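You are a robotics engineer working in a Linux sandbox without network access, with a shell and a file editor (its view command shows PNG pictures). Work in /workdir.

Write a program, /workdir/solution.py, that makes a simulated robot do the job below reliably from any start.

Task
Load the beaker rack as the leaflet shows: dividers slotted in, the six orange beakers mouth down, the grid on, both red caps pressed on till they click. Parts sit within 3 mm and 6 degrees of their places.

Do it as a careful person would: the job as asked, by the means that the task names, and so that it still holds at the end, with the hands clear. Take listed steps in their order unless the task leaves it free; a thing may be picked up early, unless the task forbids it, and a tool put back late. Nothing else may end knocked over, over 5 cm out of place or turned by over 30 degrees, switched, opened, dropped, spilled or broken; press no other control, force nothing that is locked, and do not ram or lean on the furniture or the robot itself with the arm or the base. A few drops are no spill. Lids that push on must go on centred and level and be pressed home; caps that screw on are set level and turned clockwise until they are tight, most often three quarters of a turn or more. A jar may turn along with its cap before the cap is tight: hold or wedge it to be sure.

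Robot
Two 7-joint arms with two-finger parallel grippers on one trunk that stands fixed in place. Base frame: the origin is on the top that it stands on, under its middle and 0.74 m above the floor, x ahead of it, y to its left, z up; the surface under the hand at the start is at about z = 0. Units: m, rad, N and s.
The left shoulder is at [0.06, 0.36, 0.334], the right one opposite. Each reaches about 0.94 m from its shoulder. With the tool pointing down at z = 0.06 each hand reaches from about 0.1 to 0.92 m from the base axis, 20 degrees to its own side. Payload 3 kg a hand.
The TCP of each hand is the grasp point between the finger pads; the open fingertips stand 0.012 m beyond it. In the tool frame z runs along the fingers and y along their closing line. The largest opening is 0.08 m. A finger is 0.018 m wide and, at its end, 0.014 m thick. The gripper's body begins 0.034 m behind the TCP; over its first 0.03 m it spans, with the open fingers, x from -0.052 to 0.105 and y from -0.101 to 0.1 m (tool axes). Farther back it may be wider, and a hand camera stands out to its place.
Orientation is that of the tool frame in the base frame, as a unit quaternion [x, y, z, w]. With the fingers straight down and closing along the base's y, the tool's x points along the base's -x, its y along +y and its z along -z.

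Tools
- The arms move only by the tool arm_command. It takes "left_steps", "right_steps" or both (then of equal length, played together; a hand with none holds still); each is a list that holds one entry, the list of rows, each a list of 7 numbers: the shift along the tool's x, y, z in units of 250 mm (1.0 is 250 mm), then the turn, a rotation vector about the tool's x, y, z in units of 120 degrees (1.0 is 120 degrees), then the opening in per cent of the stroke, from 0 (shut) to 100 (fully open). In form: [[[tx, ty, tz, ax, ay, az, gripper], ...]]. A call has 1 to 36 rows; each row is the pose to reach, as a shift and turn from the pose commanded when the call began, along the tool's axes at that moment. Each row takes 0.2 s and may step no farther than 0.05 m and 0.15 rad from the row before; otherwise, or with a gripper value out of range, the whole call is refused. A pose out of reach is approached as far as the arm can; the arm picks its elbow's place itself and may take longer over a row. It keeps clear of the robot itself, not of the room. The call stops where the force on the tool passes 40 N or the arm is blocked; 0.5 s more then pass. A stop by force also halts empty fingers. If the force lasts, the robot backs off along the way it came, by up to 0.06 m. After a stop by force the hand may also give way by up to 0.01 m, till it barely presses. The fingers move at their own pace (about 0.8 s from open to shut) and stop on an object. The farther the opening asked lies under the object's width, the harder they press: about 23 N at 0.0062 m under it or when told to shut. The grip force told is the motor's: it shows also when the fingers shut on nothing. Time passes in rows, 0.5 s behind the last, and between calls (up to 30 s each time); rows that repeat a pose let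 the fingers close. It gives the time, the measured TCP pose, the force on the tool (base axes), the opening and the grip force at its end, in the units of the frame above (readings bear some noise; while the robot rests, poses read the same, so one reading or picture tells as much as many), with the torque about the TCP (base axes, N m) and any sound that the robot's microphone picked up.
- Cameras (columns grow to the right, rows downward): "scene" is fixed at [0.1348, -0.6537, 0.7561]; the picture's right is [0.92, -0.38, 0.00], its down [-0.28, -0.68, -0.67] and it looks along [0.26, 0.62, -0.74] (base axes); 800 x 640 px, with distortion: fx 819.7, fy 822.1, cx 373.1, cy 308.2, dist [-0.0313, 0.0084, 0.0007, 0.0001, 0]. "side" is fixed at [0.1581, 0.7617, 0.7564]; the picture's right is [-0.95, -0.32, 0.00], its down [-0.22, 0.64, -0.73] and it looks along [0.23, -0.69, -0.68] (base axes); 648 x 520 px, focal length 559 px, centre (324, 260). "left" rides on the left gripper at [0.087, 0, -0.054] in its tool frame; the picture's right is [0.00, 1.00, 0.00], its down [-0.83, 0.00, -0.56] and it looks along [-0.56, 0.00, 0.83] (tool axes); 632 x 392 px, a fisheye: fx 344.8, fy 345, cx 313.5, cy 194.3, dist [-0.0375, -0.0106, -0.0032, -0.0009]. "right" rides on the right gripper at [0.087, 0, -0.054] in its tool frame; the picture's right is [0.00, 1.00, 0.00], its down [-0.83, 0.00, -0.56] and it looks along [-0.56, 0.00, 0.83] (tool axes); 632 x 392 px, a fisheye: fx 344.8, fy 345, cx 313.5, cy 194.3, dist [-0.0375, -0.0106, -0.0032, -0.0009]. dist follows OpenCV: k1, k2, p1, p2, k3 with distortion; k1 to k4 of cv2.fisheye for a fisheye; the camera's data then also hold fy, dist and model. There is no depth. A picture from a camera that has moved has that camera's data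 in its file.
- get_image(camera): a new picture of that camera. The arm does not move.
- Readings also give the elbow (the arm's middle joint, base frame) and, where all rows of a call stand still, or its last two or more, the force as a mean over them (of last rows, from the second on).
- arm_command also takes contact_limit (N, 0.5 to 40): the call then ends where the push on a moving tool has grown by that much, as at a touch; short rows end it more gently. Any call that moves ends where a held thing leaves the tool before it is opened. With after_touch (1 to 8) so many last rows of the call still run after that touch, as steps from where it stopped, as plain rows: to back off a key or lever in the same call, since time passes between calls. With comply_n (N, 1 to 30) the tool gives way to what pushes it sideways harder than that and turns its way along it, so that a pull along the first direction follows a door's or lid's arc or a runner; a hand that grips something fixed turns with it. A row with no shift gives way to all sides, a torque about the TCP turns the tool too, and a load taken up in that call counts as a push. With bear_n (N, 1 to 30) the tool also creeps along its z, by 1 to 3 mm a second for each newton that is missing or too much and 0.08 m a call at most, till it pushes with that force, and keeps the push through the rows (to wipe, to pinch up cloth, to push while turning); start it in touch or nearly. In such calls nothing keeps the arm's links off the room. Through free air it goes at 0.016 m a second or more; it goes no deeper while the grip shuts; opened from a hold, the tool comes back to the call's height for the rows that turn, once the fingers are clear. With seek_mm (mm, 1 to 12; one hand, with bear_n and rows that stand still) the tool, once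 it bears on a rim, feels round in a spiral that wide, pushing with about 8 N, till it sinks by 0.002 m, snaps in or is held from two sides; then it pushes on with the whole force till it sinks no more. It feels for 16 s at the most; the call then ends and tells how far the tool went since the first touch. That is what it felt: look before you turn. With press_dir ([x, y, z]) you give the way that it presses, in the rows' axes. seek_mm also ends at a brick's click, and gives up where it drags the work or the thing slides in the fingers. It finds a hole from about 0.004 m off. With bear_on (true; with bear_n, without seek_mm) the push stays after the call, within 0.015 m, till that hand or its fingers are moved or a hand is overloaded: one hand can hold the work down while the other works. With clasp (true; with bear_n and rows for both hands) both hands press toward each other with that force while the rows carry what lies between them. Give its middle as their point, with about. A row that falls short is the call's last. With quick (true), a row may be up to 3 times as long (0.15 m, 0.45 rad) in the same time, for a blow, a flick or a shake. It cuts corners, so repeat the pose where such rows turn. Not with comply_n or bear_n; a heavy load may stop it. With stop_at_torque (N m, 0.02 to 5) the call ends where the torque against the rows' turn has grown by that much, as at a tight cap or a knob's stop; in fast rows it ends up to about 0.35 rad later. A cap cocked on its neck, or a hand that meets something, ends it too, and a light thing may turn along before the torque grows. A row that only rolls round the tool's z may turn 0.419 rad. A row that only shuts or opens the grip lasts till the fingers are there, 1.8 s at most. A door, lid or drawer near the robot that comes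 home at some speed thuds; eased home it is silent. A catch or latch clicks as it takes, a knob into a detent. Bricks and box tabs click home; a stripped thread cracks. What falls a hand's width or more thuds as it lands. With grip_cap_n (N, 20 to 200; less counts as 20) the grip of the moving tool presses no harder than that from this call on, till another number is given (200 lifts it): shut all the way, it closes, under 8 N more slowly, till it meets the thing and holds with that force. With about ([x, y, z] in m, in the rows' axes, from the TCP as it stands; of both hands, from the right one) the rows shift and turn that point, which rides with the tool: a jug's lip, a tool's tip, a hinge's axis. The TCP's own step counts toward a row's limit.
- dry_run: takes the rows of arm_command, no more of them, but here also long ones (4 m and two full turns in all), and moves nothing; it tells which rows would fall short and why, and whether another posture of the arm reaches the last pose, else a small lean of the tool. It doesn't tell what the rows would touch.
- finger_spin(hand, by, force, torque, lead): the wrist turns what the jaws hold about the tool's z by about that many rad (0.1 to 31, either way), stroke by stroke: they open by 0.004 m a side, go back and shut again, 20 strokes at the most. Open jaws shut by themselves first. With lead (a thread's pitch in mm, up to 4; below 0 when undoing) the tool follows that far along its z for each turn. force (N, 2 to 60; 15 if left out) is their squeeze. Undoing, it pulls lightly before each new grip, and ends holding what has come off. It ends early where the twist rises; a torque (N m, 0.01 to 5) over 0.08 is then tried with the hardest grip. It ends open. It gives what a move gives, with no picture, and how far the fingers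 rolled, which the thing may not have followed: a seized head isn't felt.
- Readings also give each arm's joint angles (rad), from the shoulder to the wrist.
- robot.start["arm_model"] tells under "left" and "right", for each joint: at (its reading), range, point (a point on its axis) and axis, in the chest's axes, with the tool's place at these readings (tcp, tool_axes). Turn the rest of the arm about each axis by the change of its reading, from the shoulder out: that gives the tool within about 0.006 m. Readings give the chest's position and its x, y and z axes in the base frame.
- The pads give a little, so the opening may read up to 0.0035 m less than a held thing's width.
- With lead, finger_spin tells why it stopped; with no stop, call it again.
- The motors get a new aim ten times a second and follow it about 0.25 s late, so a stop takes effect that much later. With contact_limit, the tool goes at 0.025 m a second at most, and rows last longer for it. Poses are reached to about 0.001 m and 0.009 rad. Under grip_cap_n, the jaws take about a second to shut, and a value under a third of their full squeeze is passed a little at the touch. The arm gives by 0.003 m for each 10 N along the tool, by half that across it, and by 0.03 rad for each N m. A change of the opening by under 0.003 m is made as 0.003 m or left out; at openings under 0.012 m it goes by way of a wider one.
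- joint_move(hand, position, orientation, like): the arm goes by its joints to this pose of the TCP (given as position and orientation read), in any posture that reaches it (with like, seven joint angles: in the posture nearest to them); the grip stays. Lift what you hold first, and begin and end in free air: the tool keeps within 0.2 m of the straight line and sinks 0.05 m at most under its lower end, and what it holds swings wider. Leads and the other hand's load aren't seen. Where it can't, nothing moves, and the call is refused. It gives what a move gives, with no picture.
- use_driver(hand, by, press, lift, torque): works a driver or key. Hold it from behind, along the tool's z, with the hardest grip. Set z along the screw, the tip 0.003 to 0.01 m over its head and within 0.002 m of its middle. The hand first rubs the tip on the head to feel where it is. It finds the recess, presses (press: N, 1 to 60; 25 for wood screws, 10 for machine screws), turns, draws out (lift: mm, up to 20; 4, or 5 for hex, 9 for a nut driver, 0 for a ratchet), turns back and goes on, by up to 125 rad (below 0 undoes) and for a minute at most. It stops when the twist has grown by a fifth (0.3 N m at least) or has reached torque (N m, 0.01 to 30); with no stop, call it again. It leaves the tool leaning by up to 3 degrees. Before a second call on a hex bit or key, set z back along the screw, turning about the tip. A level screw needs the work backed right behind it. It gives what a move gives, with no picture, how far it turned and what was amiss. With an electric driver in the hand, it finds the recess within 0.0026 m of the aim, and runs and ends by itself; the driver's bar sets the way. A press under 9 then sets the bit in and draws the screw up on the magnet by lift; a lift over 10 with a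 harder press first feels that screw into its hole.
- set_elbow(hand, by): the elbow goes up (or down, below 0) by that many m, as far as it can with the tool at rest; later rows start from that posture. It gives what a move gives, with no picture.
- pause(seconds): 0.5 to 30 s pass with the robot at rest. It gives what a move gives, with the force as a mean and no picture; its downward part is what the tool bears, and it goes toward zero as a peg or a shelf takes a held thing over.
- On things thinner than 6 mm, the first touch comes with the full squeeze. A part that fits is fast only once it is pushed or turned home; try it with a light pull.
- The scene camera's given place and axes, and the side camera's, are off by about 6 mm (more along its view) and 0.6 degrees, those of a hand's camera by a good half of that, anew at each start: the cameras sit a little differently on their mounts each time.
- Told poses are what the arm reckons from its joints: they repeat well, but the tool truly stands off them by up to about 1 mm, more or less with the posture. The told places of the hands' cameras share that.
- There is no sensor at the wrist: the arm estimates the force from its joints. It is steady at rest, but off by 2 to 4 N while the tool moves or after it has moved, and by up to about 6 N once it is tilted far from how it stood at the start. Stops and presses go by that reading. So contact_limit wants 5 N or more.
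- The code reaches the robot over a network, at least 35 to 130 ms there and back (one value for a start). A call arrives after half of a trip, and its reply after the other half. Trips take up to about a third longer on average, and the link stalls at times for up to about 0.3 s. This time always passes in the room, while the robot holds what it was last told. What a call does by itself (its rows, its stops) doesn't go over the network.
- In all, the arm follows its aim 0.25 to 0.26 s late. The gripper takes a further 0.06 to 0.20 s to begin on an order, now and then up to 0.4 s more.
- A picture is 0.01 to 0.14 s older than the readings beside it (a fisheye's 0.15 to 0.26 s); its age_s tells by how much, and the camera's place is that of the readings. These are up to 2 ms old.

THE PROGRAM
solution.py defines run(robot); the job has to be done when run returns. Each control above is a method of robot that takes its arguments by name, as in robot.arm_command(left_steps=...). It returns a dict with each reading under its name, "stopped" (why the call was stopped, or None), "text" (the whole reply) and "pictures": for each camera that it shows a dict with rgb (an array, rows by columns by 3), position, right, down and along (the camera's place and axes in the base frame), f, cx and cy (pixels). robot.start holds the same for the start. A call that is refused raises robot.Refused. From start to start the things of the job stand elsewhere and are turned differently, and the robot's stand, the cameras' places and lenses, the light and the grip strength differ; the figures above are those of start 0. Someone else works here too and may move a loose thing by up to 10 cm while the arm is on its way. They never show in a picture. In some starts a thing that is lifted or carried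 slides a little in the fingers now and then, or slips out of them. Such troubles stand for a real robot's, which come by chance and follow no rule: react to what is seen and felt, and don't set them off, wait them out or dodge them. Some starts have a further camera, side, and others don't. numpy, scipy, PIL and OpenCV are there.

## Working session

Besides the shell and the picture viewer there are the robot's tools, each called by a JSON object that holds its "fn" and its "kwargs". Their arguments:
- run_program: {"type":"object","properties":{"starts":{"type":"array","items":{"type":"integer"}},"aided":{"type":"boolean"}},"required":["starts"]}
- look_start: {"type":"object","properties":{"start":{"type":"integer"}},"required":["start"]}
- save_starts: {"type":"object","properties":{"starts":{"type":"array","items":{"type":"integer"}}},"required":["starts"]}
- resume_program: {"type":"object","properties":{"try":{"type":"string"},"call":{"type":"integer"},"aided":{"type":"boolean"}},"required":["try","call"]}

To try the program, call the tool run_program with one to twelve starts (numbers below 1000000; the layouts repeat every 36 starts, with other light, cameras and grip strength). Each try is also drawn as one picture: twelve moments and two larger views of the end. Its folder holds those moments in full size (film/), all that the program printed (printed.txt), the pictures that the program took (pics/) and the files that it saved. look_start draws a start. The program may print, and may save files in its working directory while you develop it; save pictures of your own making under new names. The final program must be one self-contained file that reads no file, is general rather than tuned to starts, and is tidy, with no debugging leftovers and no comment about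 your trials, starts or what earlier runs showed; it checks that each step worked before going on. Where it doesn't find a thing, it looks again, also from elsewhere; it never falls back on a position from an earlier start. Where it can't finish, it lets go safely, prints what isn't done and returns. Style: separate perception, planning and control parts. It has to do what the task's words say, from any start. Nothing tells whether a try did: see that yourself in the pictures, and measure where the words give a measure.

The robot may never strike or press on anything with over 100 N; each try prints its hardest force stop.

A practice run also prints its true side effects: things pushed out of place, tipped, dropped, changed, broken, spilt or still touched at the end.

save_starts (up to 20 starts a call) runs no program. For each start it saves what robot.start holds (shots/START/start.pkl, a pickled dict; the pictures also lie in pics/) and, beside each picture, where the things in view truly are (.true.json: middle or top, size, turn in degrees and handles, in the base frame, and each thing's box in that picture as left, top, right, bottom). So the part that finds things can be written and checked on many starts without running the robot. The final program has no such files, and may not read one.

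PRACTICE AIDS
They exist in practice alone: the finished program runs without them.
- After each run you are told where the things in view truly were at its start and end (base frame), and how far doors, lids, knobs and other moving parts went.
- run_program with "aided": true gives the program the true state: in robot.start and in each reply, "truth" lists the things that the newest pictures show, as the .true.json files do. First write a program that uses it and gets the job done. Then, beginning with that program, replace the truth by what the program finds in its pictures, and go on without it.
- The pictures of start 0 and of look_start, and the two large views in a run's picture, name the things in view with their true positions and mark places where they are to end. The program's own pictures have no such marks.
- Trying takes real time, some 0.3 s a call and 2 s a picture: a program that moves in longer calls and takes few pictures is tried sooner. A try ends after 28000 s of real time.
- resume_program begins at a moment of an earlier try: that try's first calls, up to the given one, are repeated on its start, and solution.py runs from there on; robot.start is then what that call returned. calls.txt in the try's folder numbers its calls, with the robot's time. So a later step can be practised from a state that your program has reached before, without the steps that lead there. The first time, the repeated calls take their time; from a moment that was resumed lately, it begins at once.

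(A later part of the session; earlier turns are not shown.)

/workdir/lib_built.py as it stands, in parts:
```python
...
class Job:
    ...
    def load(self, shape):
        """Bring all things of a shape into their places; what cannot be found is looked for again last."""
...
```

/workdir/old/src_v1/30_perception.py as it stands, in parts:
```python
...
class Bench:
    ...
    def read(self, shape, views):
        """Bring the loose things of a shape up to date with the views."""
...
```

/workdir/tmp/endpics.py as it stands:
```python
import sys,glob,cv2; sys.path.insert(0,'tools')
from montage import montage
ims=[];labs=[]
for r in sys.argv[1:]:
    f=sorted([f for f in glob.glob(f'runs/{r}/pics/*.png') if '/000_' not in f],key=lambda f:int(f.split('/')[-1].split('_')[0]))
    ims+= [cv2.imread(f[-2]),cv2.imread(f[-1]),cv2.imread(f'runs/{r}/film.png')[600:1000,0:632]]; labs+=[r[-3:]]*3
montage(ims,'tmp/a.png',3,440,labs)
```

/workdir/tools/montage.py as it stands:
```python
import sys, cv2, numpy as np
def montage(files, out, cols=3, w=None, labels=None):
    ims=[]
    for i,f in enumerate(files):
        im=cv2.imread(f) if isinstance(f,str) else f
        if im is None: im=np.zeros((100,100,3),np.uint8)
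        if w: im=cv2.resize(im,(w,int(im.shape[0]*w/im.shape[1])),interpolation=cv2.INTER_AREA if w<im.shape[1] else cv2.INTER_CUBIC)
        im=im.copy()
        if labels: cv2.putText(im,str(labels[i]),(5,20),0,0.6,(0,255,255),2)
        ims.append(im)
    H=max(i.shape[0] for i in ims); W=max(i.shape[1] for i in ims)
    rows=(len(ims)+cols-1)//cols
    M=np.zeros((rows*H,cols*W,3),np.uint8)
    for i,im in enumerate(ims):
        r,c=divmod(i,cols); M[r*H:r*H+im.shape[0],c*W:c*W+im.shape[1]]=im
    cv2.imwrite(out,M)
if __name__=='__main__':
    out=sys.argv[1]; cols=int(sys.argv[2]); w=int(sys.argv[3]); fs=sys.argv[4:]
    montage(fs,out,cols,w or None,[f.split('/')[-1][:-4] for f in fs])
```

```bash
cd /workdir; python tools/ends.py <<'E'
1000: rack [0.181,-0.024,0.056] -77; long divider [0.181,-0.024,0.035] -77; short divider [0.188,-0.057,0.035] 13; short divider [0.173,0.01,0.035] 13; beaker [0.199,0.051,0.048] 0; beaker [0.132,0.035,0.046] 0; beaker [0.213,-0.016,0.048] 0; beaker [0.148,-0.03,0.046] 0; beaker [0.229,-0.083,0.048] 0; beaker [0.162,-0.098,0.047] 0; grid [0.18,-0.024,0.104] 103; cap [0.154,0.086,0.106] 0; cap [0.205,-0.134,0.107] 0
1001: rack [0.241,0.055,0.057] 135; long divider [0.241,0.055,0.036] -45; short divider [0.264,0.03,0.036] 45; short divider [0.217,0.078,0.036] -135; beaker [0.313,0.029,0.048] 0; beaker [0.264,0.078,0.048] 0; beaker [0.217,0.032,0.048] 0; beaker [0.265,-0.018,0.048] 0; beaker [0.169,0.08,0.048] 0; beaker [0.217,0.126,0.048] 0; grid [0.241,0.055,0.105] -45; cap [0.161,0.135,0.107] 0; cap [0.321,-0.025,0.107] 0
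1003: rack [0.274,-0.052,0.057] 5; long divider [0.275,-0.053,0.036] -175; short divider [0.241,-0.056,0.036] -85; short divider [0.308,-0.05,0.036] -85; beaker [0.21,-0.094,0.048] 0; beaker [0.203,-0.025,0.048] 0; beaker [0.277,-0.087,0.048] 0; beaker [0.271,-0.02,0.048] 0; beaker [0.339,-0.013,0.048] 0; beaker [0.344,-0.08,0.048] 0; grid [0.275,-0.053,0.105] 6; cap [0.162,-0.063,0.107] 0; cap [0.387,-0.042,0.107] 0
1004: rack [0.229,-0.198,0.057] 106; long divider [0.229,-0.198,0.036] 106; short divider [0.22,-0.166,0.036] 16; short divider [0.238,-0.231,0.036] 16; beaker [0.215,-0.273,0.048] 0; beaker [0.262,-0.189,0.048] 0; beaker [0.281,-0.254,0.048] 0; beaker [0.243,-0.123,0.048] 0; beaker [0.178,-0.142,0.048] 0; beaker [0.196,-0.206,0.048] 0; grid [0.229,-0.198,0.105] -74; cap [0.26,-0.307,0.107] 0; cap [0.198,-0.089,0.107] 0
1005: rack [0.262,-0.03,0.057] 65; long divider [0.261,-0.03,0.036] -115; short divider [0.247,-0.061,0.036] -25; short divider [0.276,0.001,0.036] -26; beaker [0.202,-0.076,0.048] 0; beaker [0.26,0.045,0.048] 0; beaker [0.263,-0.106,0.048] 0; beaker [0.23,-0.017,0.048] 0; beaker [0.292,-0.045,0.048] 0; beaker [0.321,0.018,0.048] 0; grid [0.261,-0.031,0.105] -116; cap [0.213,-0.132,0.107] 0; cap [0.31,0.072,0.107] 0
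1006: rack [0.264,-0.234,0.057] -103; long divider [0.264,-0.234,0.036] 77; short divider [0.272,-0.201,0.036] -13; short divider [0.257,-0.267,0.036] -14; beaker [0.248,-0.159,0.048] 0; beaker [0.216,-0.293,0.048] 0; beaker [0.282,-0.308,0.048] 0; beaker [0.298,-0.241,0.048] 0; beaker [0.232,-0.226,0.048] 0; beaker [0.313,-0.176,0.048] 0; grid [0.264,-0.235,0.105] -103; cap [0.29,-0.124,0.107] 0; cap [0.238,-0.344,0.107] 0
1007: rack [0.2,-0.004,0.056] 56; long divider [0.201,-0.004,0.035] -124; short divider [0.182,-0.033,0.035] -34; short divider [0.22,0.024,0.036] -34; beaker [0.228,-0.023,0.048] 0; beaker [0.172,0.014,0.047] 0; beaker [0.209,0.071,0.048] 0; beaker [0.134,-0.042,0.046] 0; beaker [0.266,0.033,0.049] 0; beaker [0.189,-0.079,0.047] 0; grid [0.198,-0.005,0.104] 56; cap [0.136,-0.098,0.105] 0; cap [0.262,0.089,0.108] 0
1008: rack [0.221,0.066,0.057] 136; long divider [0.222,0.066,0.036] 136; short divider [0.246,0.042,0.036] 46; short divider [0.197,0.089,0.035] -134; beaker [0.148,0.089,0.046] 0; beaker [0.245,0.091,0.049] 0; beaker [0.293,0.043,0.05] 0; beaker [0.198,0.042,0.047] 0; beaker [0.197,0.137,0.047] 0; beaker [0.245,-0.006,0.049] 0; grid [0.219,0.066,0.105] -44; cap [0.301,-0.013,0.109] 0; cap [0.139,0.144,0.105] 0
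1010: rack [0.205,-0.068,0.057] 4; long divider [0.205,-0.068,0.036] 4; short divider [0.24,-0.066,0.036] -86; short divider [0.172,-0.071,0.035] -86; beaker [0.14,-0.108,0.046] 0; beaker [0.276,-0.098,0.049] 0; beaker [0.135,-0.039,0.046] 0; beaker [0.271,-0.031,0.049] 0; beaker [0.208,-0.103,0.048] 0; beaker [0.204,-0.033,0.048] 0; grid [0.204,-0.069,0.105] 4; cap [0.091,-0.077,0.104] 0; cap [0.317,-0.06,0.109] 0
1011: rack [0.171,0.031,0.057] 106; long divider [0.171,0.031,0.036] -74; short divider [0.162,0.064,0.036] 16; short divider [0.18,-0.001,0.036] 16; beaker [0.139,0.021,0.047] 0; beaker [0.119,0.087,0.046] 0; beaker [0.221,-0.025,0.049] 0; beaker [0.184,0.106,0.048] 0; beaker [0.203,0.04,0.049] 0; beaker [0.157,-0.043,0.048] 0; grid [0.169,0.032,0.105] -74; cap [0.2,-0.078,0.108] 0; cap [0.138,0.14,0.106] 0
E
ls runs/041_start1006; sed -n '1,3p;100,103p' runs/041_start1006/calls.txt; cut -d' ' -f4- runs/041_*/calls.txt | sort | uniq -c | sort -rn | head; f=$(ls runs/041_start1002/pics/*_left.json | tail -1); cat $f | cut -c1-600; python tmp/endpics.py 041_start1002 041_start1009
```

```text
1000 12 parts; worst 1.6 mm, 0 deg | ld[0.3] sd[0.8 0.9] bb[1.1 0.5 1.  1.6 0.6 1.1] gg[0.4] cc[0.4 0.5]
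1001 12 parts; worst 1.7 mm, 0 deg | ld[0.3] sd[1.1 0.8] bb[1.7 1.2 1.3 0.7 1.2 0.9] gg[0.3] cc[0.2 0.2]
1003 12 parts; worst 1.3 mm, 1 deg | ld[0.7] sd[0.5 0.6] bb[1.3 0.6 0.8 1.3 0.5 1.3] gg[0.8] cc[0.1 0.2]
1004 12 parts; worst 1.4 mm, 0 deg | ld[0.1] sd[0.7 0.4] bb[0.2 0.4 0.7 0.4 0.3 1.4] gg[0.3] cc[0.3 0.4]
1005 12 parts; worst 1.7 mm, 1 deg | ld[0.6] sd[0.2 0.4] bb[1.  0.9 0.2 1.7 0.5 1.2] gg[1.1] cc[0.3 0.1]
1006 12 parts; worst 1.8 mm, 1 deg | ld[0.2] sd[0.1 0.7] bb[1.8 0.7 0.4 1.2 1.  0.4] gg[1.] cc[0.1 0.2]
1007 12 parts; worst 1.6 mm, 0 deg | ld[0.7] sd[0.7 0.5] bb[0.6 0.7 1.1 0.3 0.5 1.6] gg[1.2] cc[0.4 0.3]
1008 12 parts; worst 1.6 mm, 0 deg | ld[0.4] sd[0.7 0.6] bb[1.  0.9 0.9 0.8 1.  1.6] gg[1.] cc[0.1 0.6]
1010 12 parts; worst 1.9 mm, 0 deg | ld[0.7] sd[0.7 0.4] bb[0.8 0.9 0.5 1.7 0.9 1.9] gg[0.8] cc[0.4 0.4]
1011 12 parts; worst 1.2 mm, 0 deg | ld[0.2] sd[0.5 0.8] bb[1.2 0.7 1.2 0.9 0.7 0.7] gg[0.9] cc[0.6 0.3]
calls.txt
film
film.png
pics
printed.txt
solution.py
1 1.5 s arm_command
2 3.5 s arm_command
3 6.9 s joint_move
100 188.6 s arm_command
101 188.7 s get_image
102 192.2 s joint_move
103 193.4 s arm_command
   3740 arm_command
   1936 get_image
   1458 joint_move
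{"position": [0.1996, 0.0592, 0.297], "right": [0.0026, 1.0, 0.0031], "down": [0.8732, -0.0038, 0.4874], "along": [0.4874, 0.0013, -0.8732], "f": 344.8, "cx": 313.5, "cy": 194.3, "fy": 345.0, "dist": [-0.0375, -0.0106, -0.0032, -0.0009], "model": "fisheye", "age_s": 0.194}
```

View /workdir/tmp/a.png

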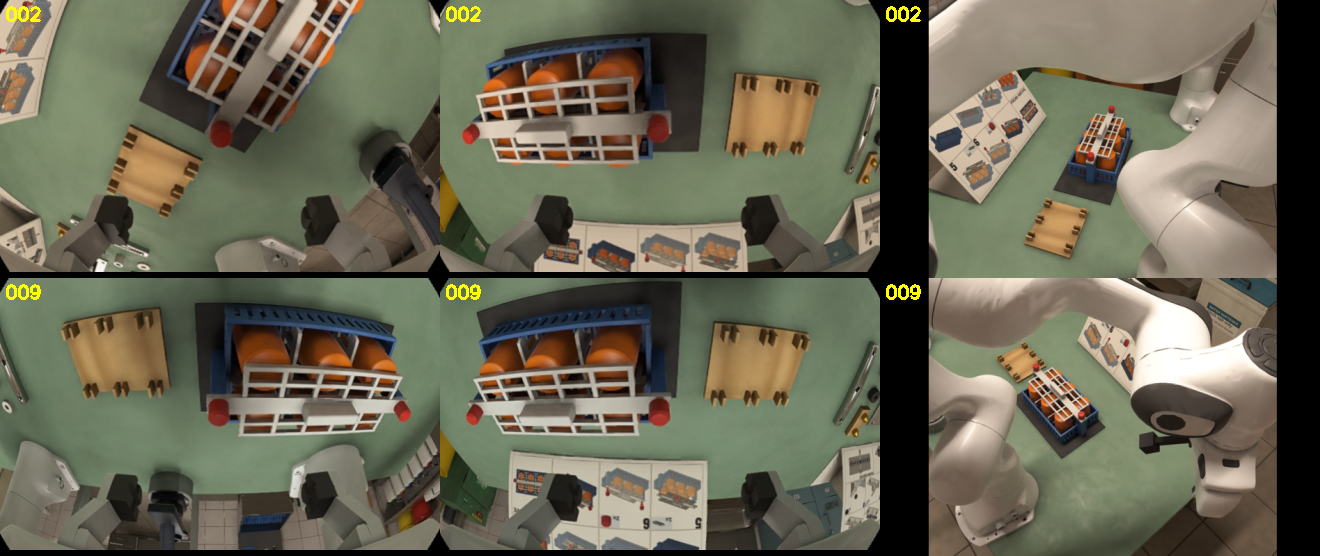

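```bash
cd /workdir; for r in runs/039_* runs/040_*; do echo "$(grep 'left the tool' $r/notes.txt | wc -l) $(grep -c 'does not go in' $r/notes.txt) $(grep -c 'fell short of its aim' $r/notes.txt)"; done | awk '{d+=$1; t+=($1>0); j+=$2; s+=$3} END{print "tries",NR,"drops",d,"in tries",t,"jams",j,"short",s}'; grep -v '#DEV$' runs/040_start269/solution.py | head -2693 | cmp - solution.py && echo same code; cmp runs/041_start1011/solution.py solution.py && md5sum solution.py
```

```text
tries 24 drops 15 in tries 8 jams 5 short 1
same code
996f5f6897f48500b27dacca1831520a  solution.py
```

View /workdir/runs/041_start1006/film.png

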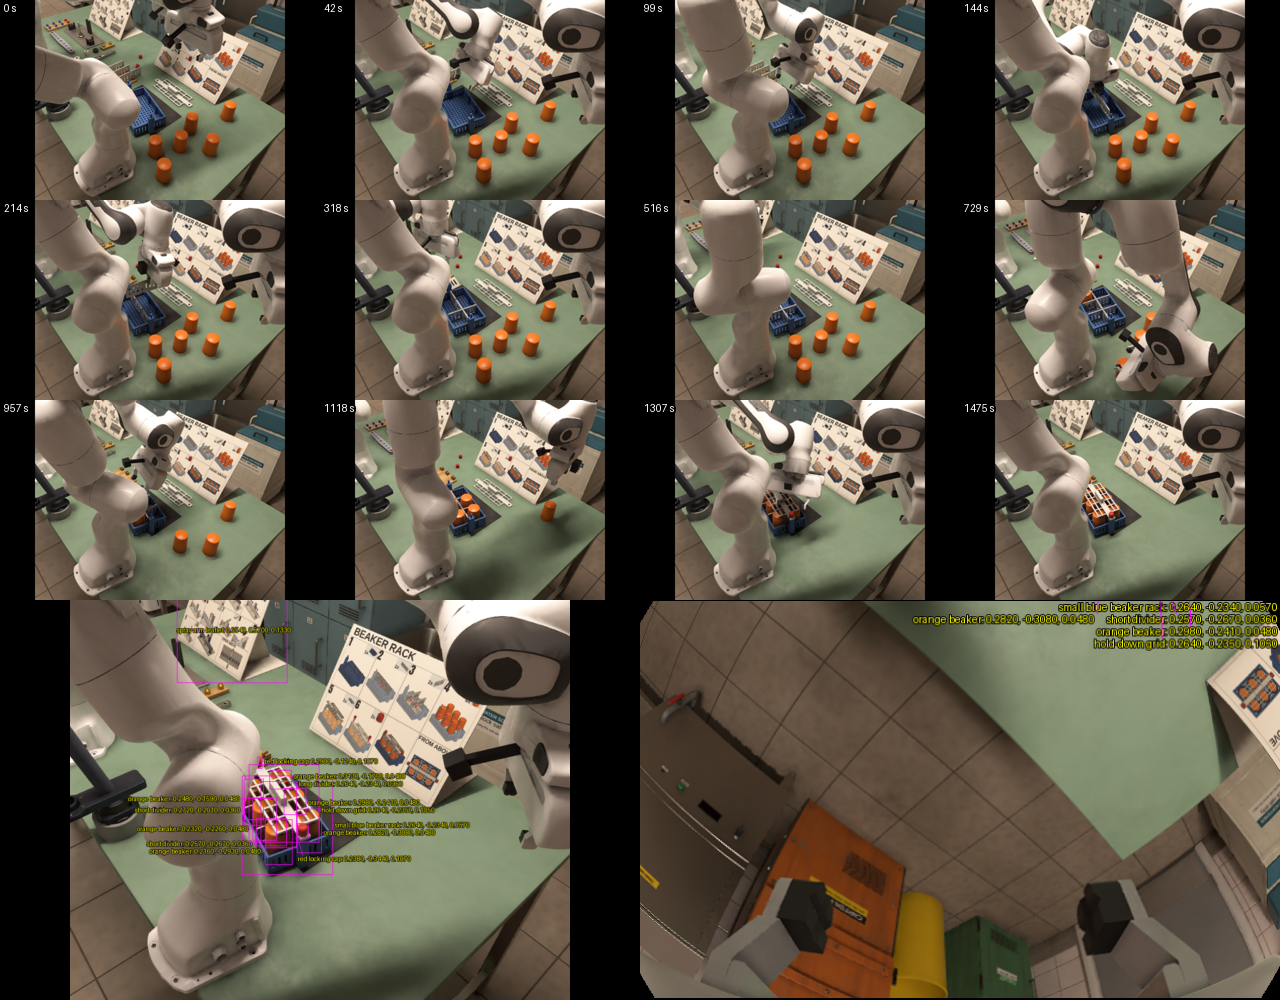

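```bash
cd /workdir; python - <<'E'
import glob,os,pickle,collections
out=collections.defaultdict(list)
for d in sorted(glob.glob('runs/0*_start*')):
    p=d+'/printed.txt'; last=(open(p).read().strip().split('\n') or [''])[-1][:60] if os.path.exists(p) else '?'
    aided='?'
    if os.path.exists(d+'/log.pkl'):
        try: aided='truth' in pickle.load(open(d+'/log.pkl','rb'))[0][2]
        except Exception as e: aided='err'
    if aided is not True: out[d[5:8],aided].append((d.split('start')[1],last))
for k,v in out.items():
    print(k,len(v),'loaded',sum(l=='The rack is loaded.' for _,l in v),[x for x in v if x[1]!='The rack is loaded.'][:3])
E
```

```text
('001', '?') 1 loaded 0 [('0', '?')]
('004', '?') 1 loaded 0 [('6', 'left to [0.386 0.446 0.3  ] err mm [ 0.1  0.  -0.4] rot [ 0.')]
('005', '?') 1 loaded 0 [('6', 'right to [0.371  0.0204 0.2964] err mm [-3.4 -2.5 -1. ] rot ')]
('006', '?') 1 loaded 0 [('6', "['Refused', 'start']")]
('013', '?') 1 loaded 0 [('4', '?')]
('021', False) 1 loaded 0 [('6', 'slow False [ 554.3 -138.8  228.7] [0.3, -0.7, 0.4] None')]
('022', False) 1 loaded 0 [('6', '0.0 ok')]
('025', '?') 1 loaded 0 [('35', 'pressed up [0.208  0.0727 0.0971] 0.0565 0.0 [2.7, -0.9, -2.')]
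('027', '?') 1 loaded 0 [('35', '    time: 772.5 | left_position: [0.2669, 0.0359, 0.2257] | ')]
('034', False) 12 loaded 12 []
('035', False) 12 loaded 12 []
('036', False) 12 loaded 11 [('171', 'Not done: 2 x beaker not in place; 1 x grid not in place; 2 ')]
('037', False) 10 loaded 9 [('230', 'Not done: 6 x beaker not in place; 1 x grid not in place; 2 ')]
('038', False) 1 loaded 0 [('230', 'Not done: 1 x beaker not in place; 1 x grid not in place; 2 ')]
('039', False) 12 loaded 12 []
('040', False) 12 loaded 12 []
('041', '?') 12 loaded 12 []
```

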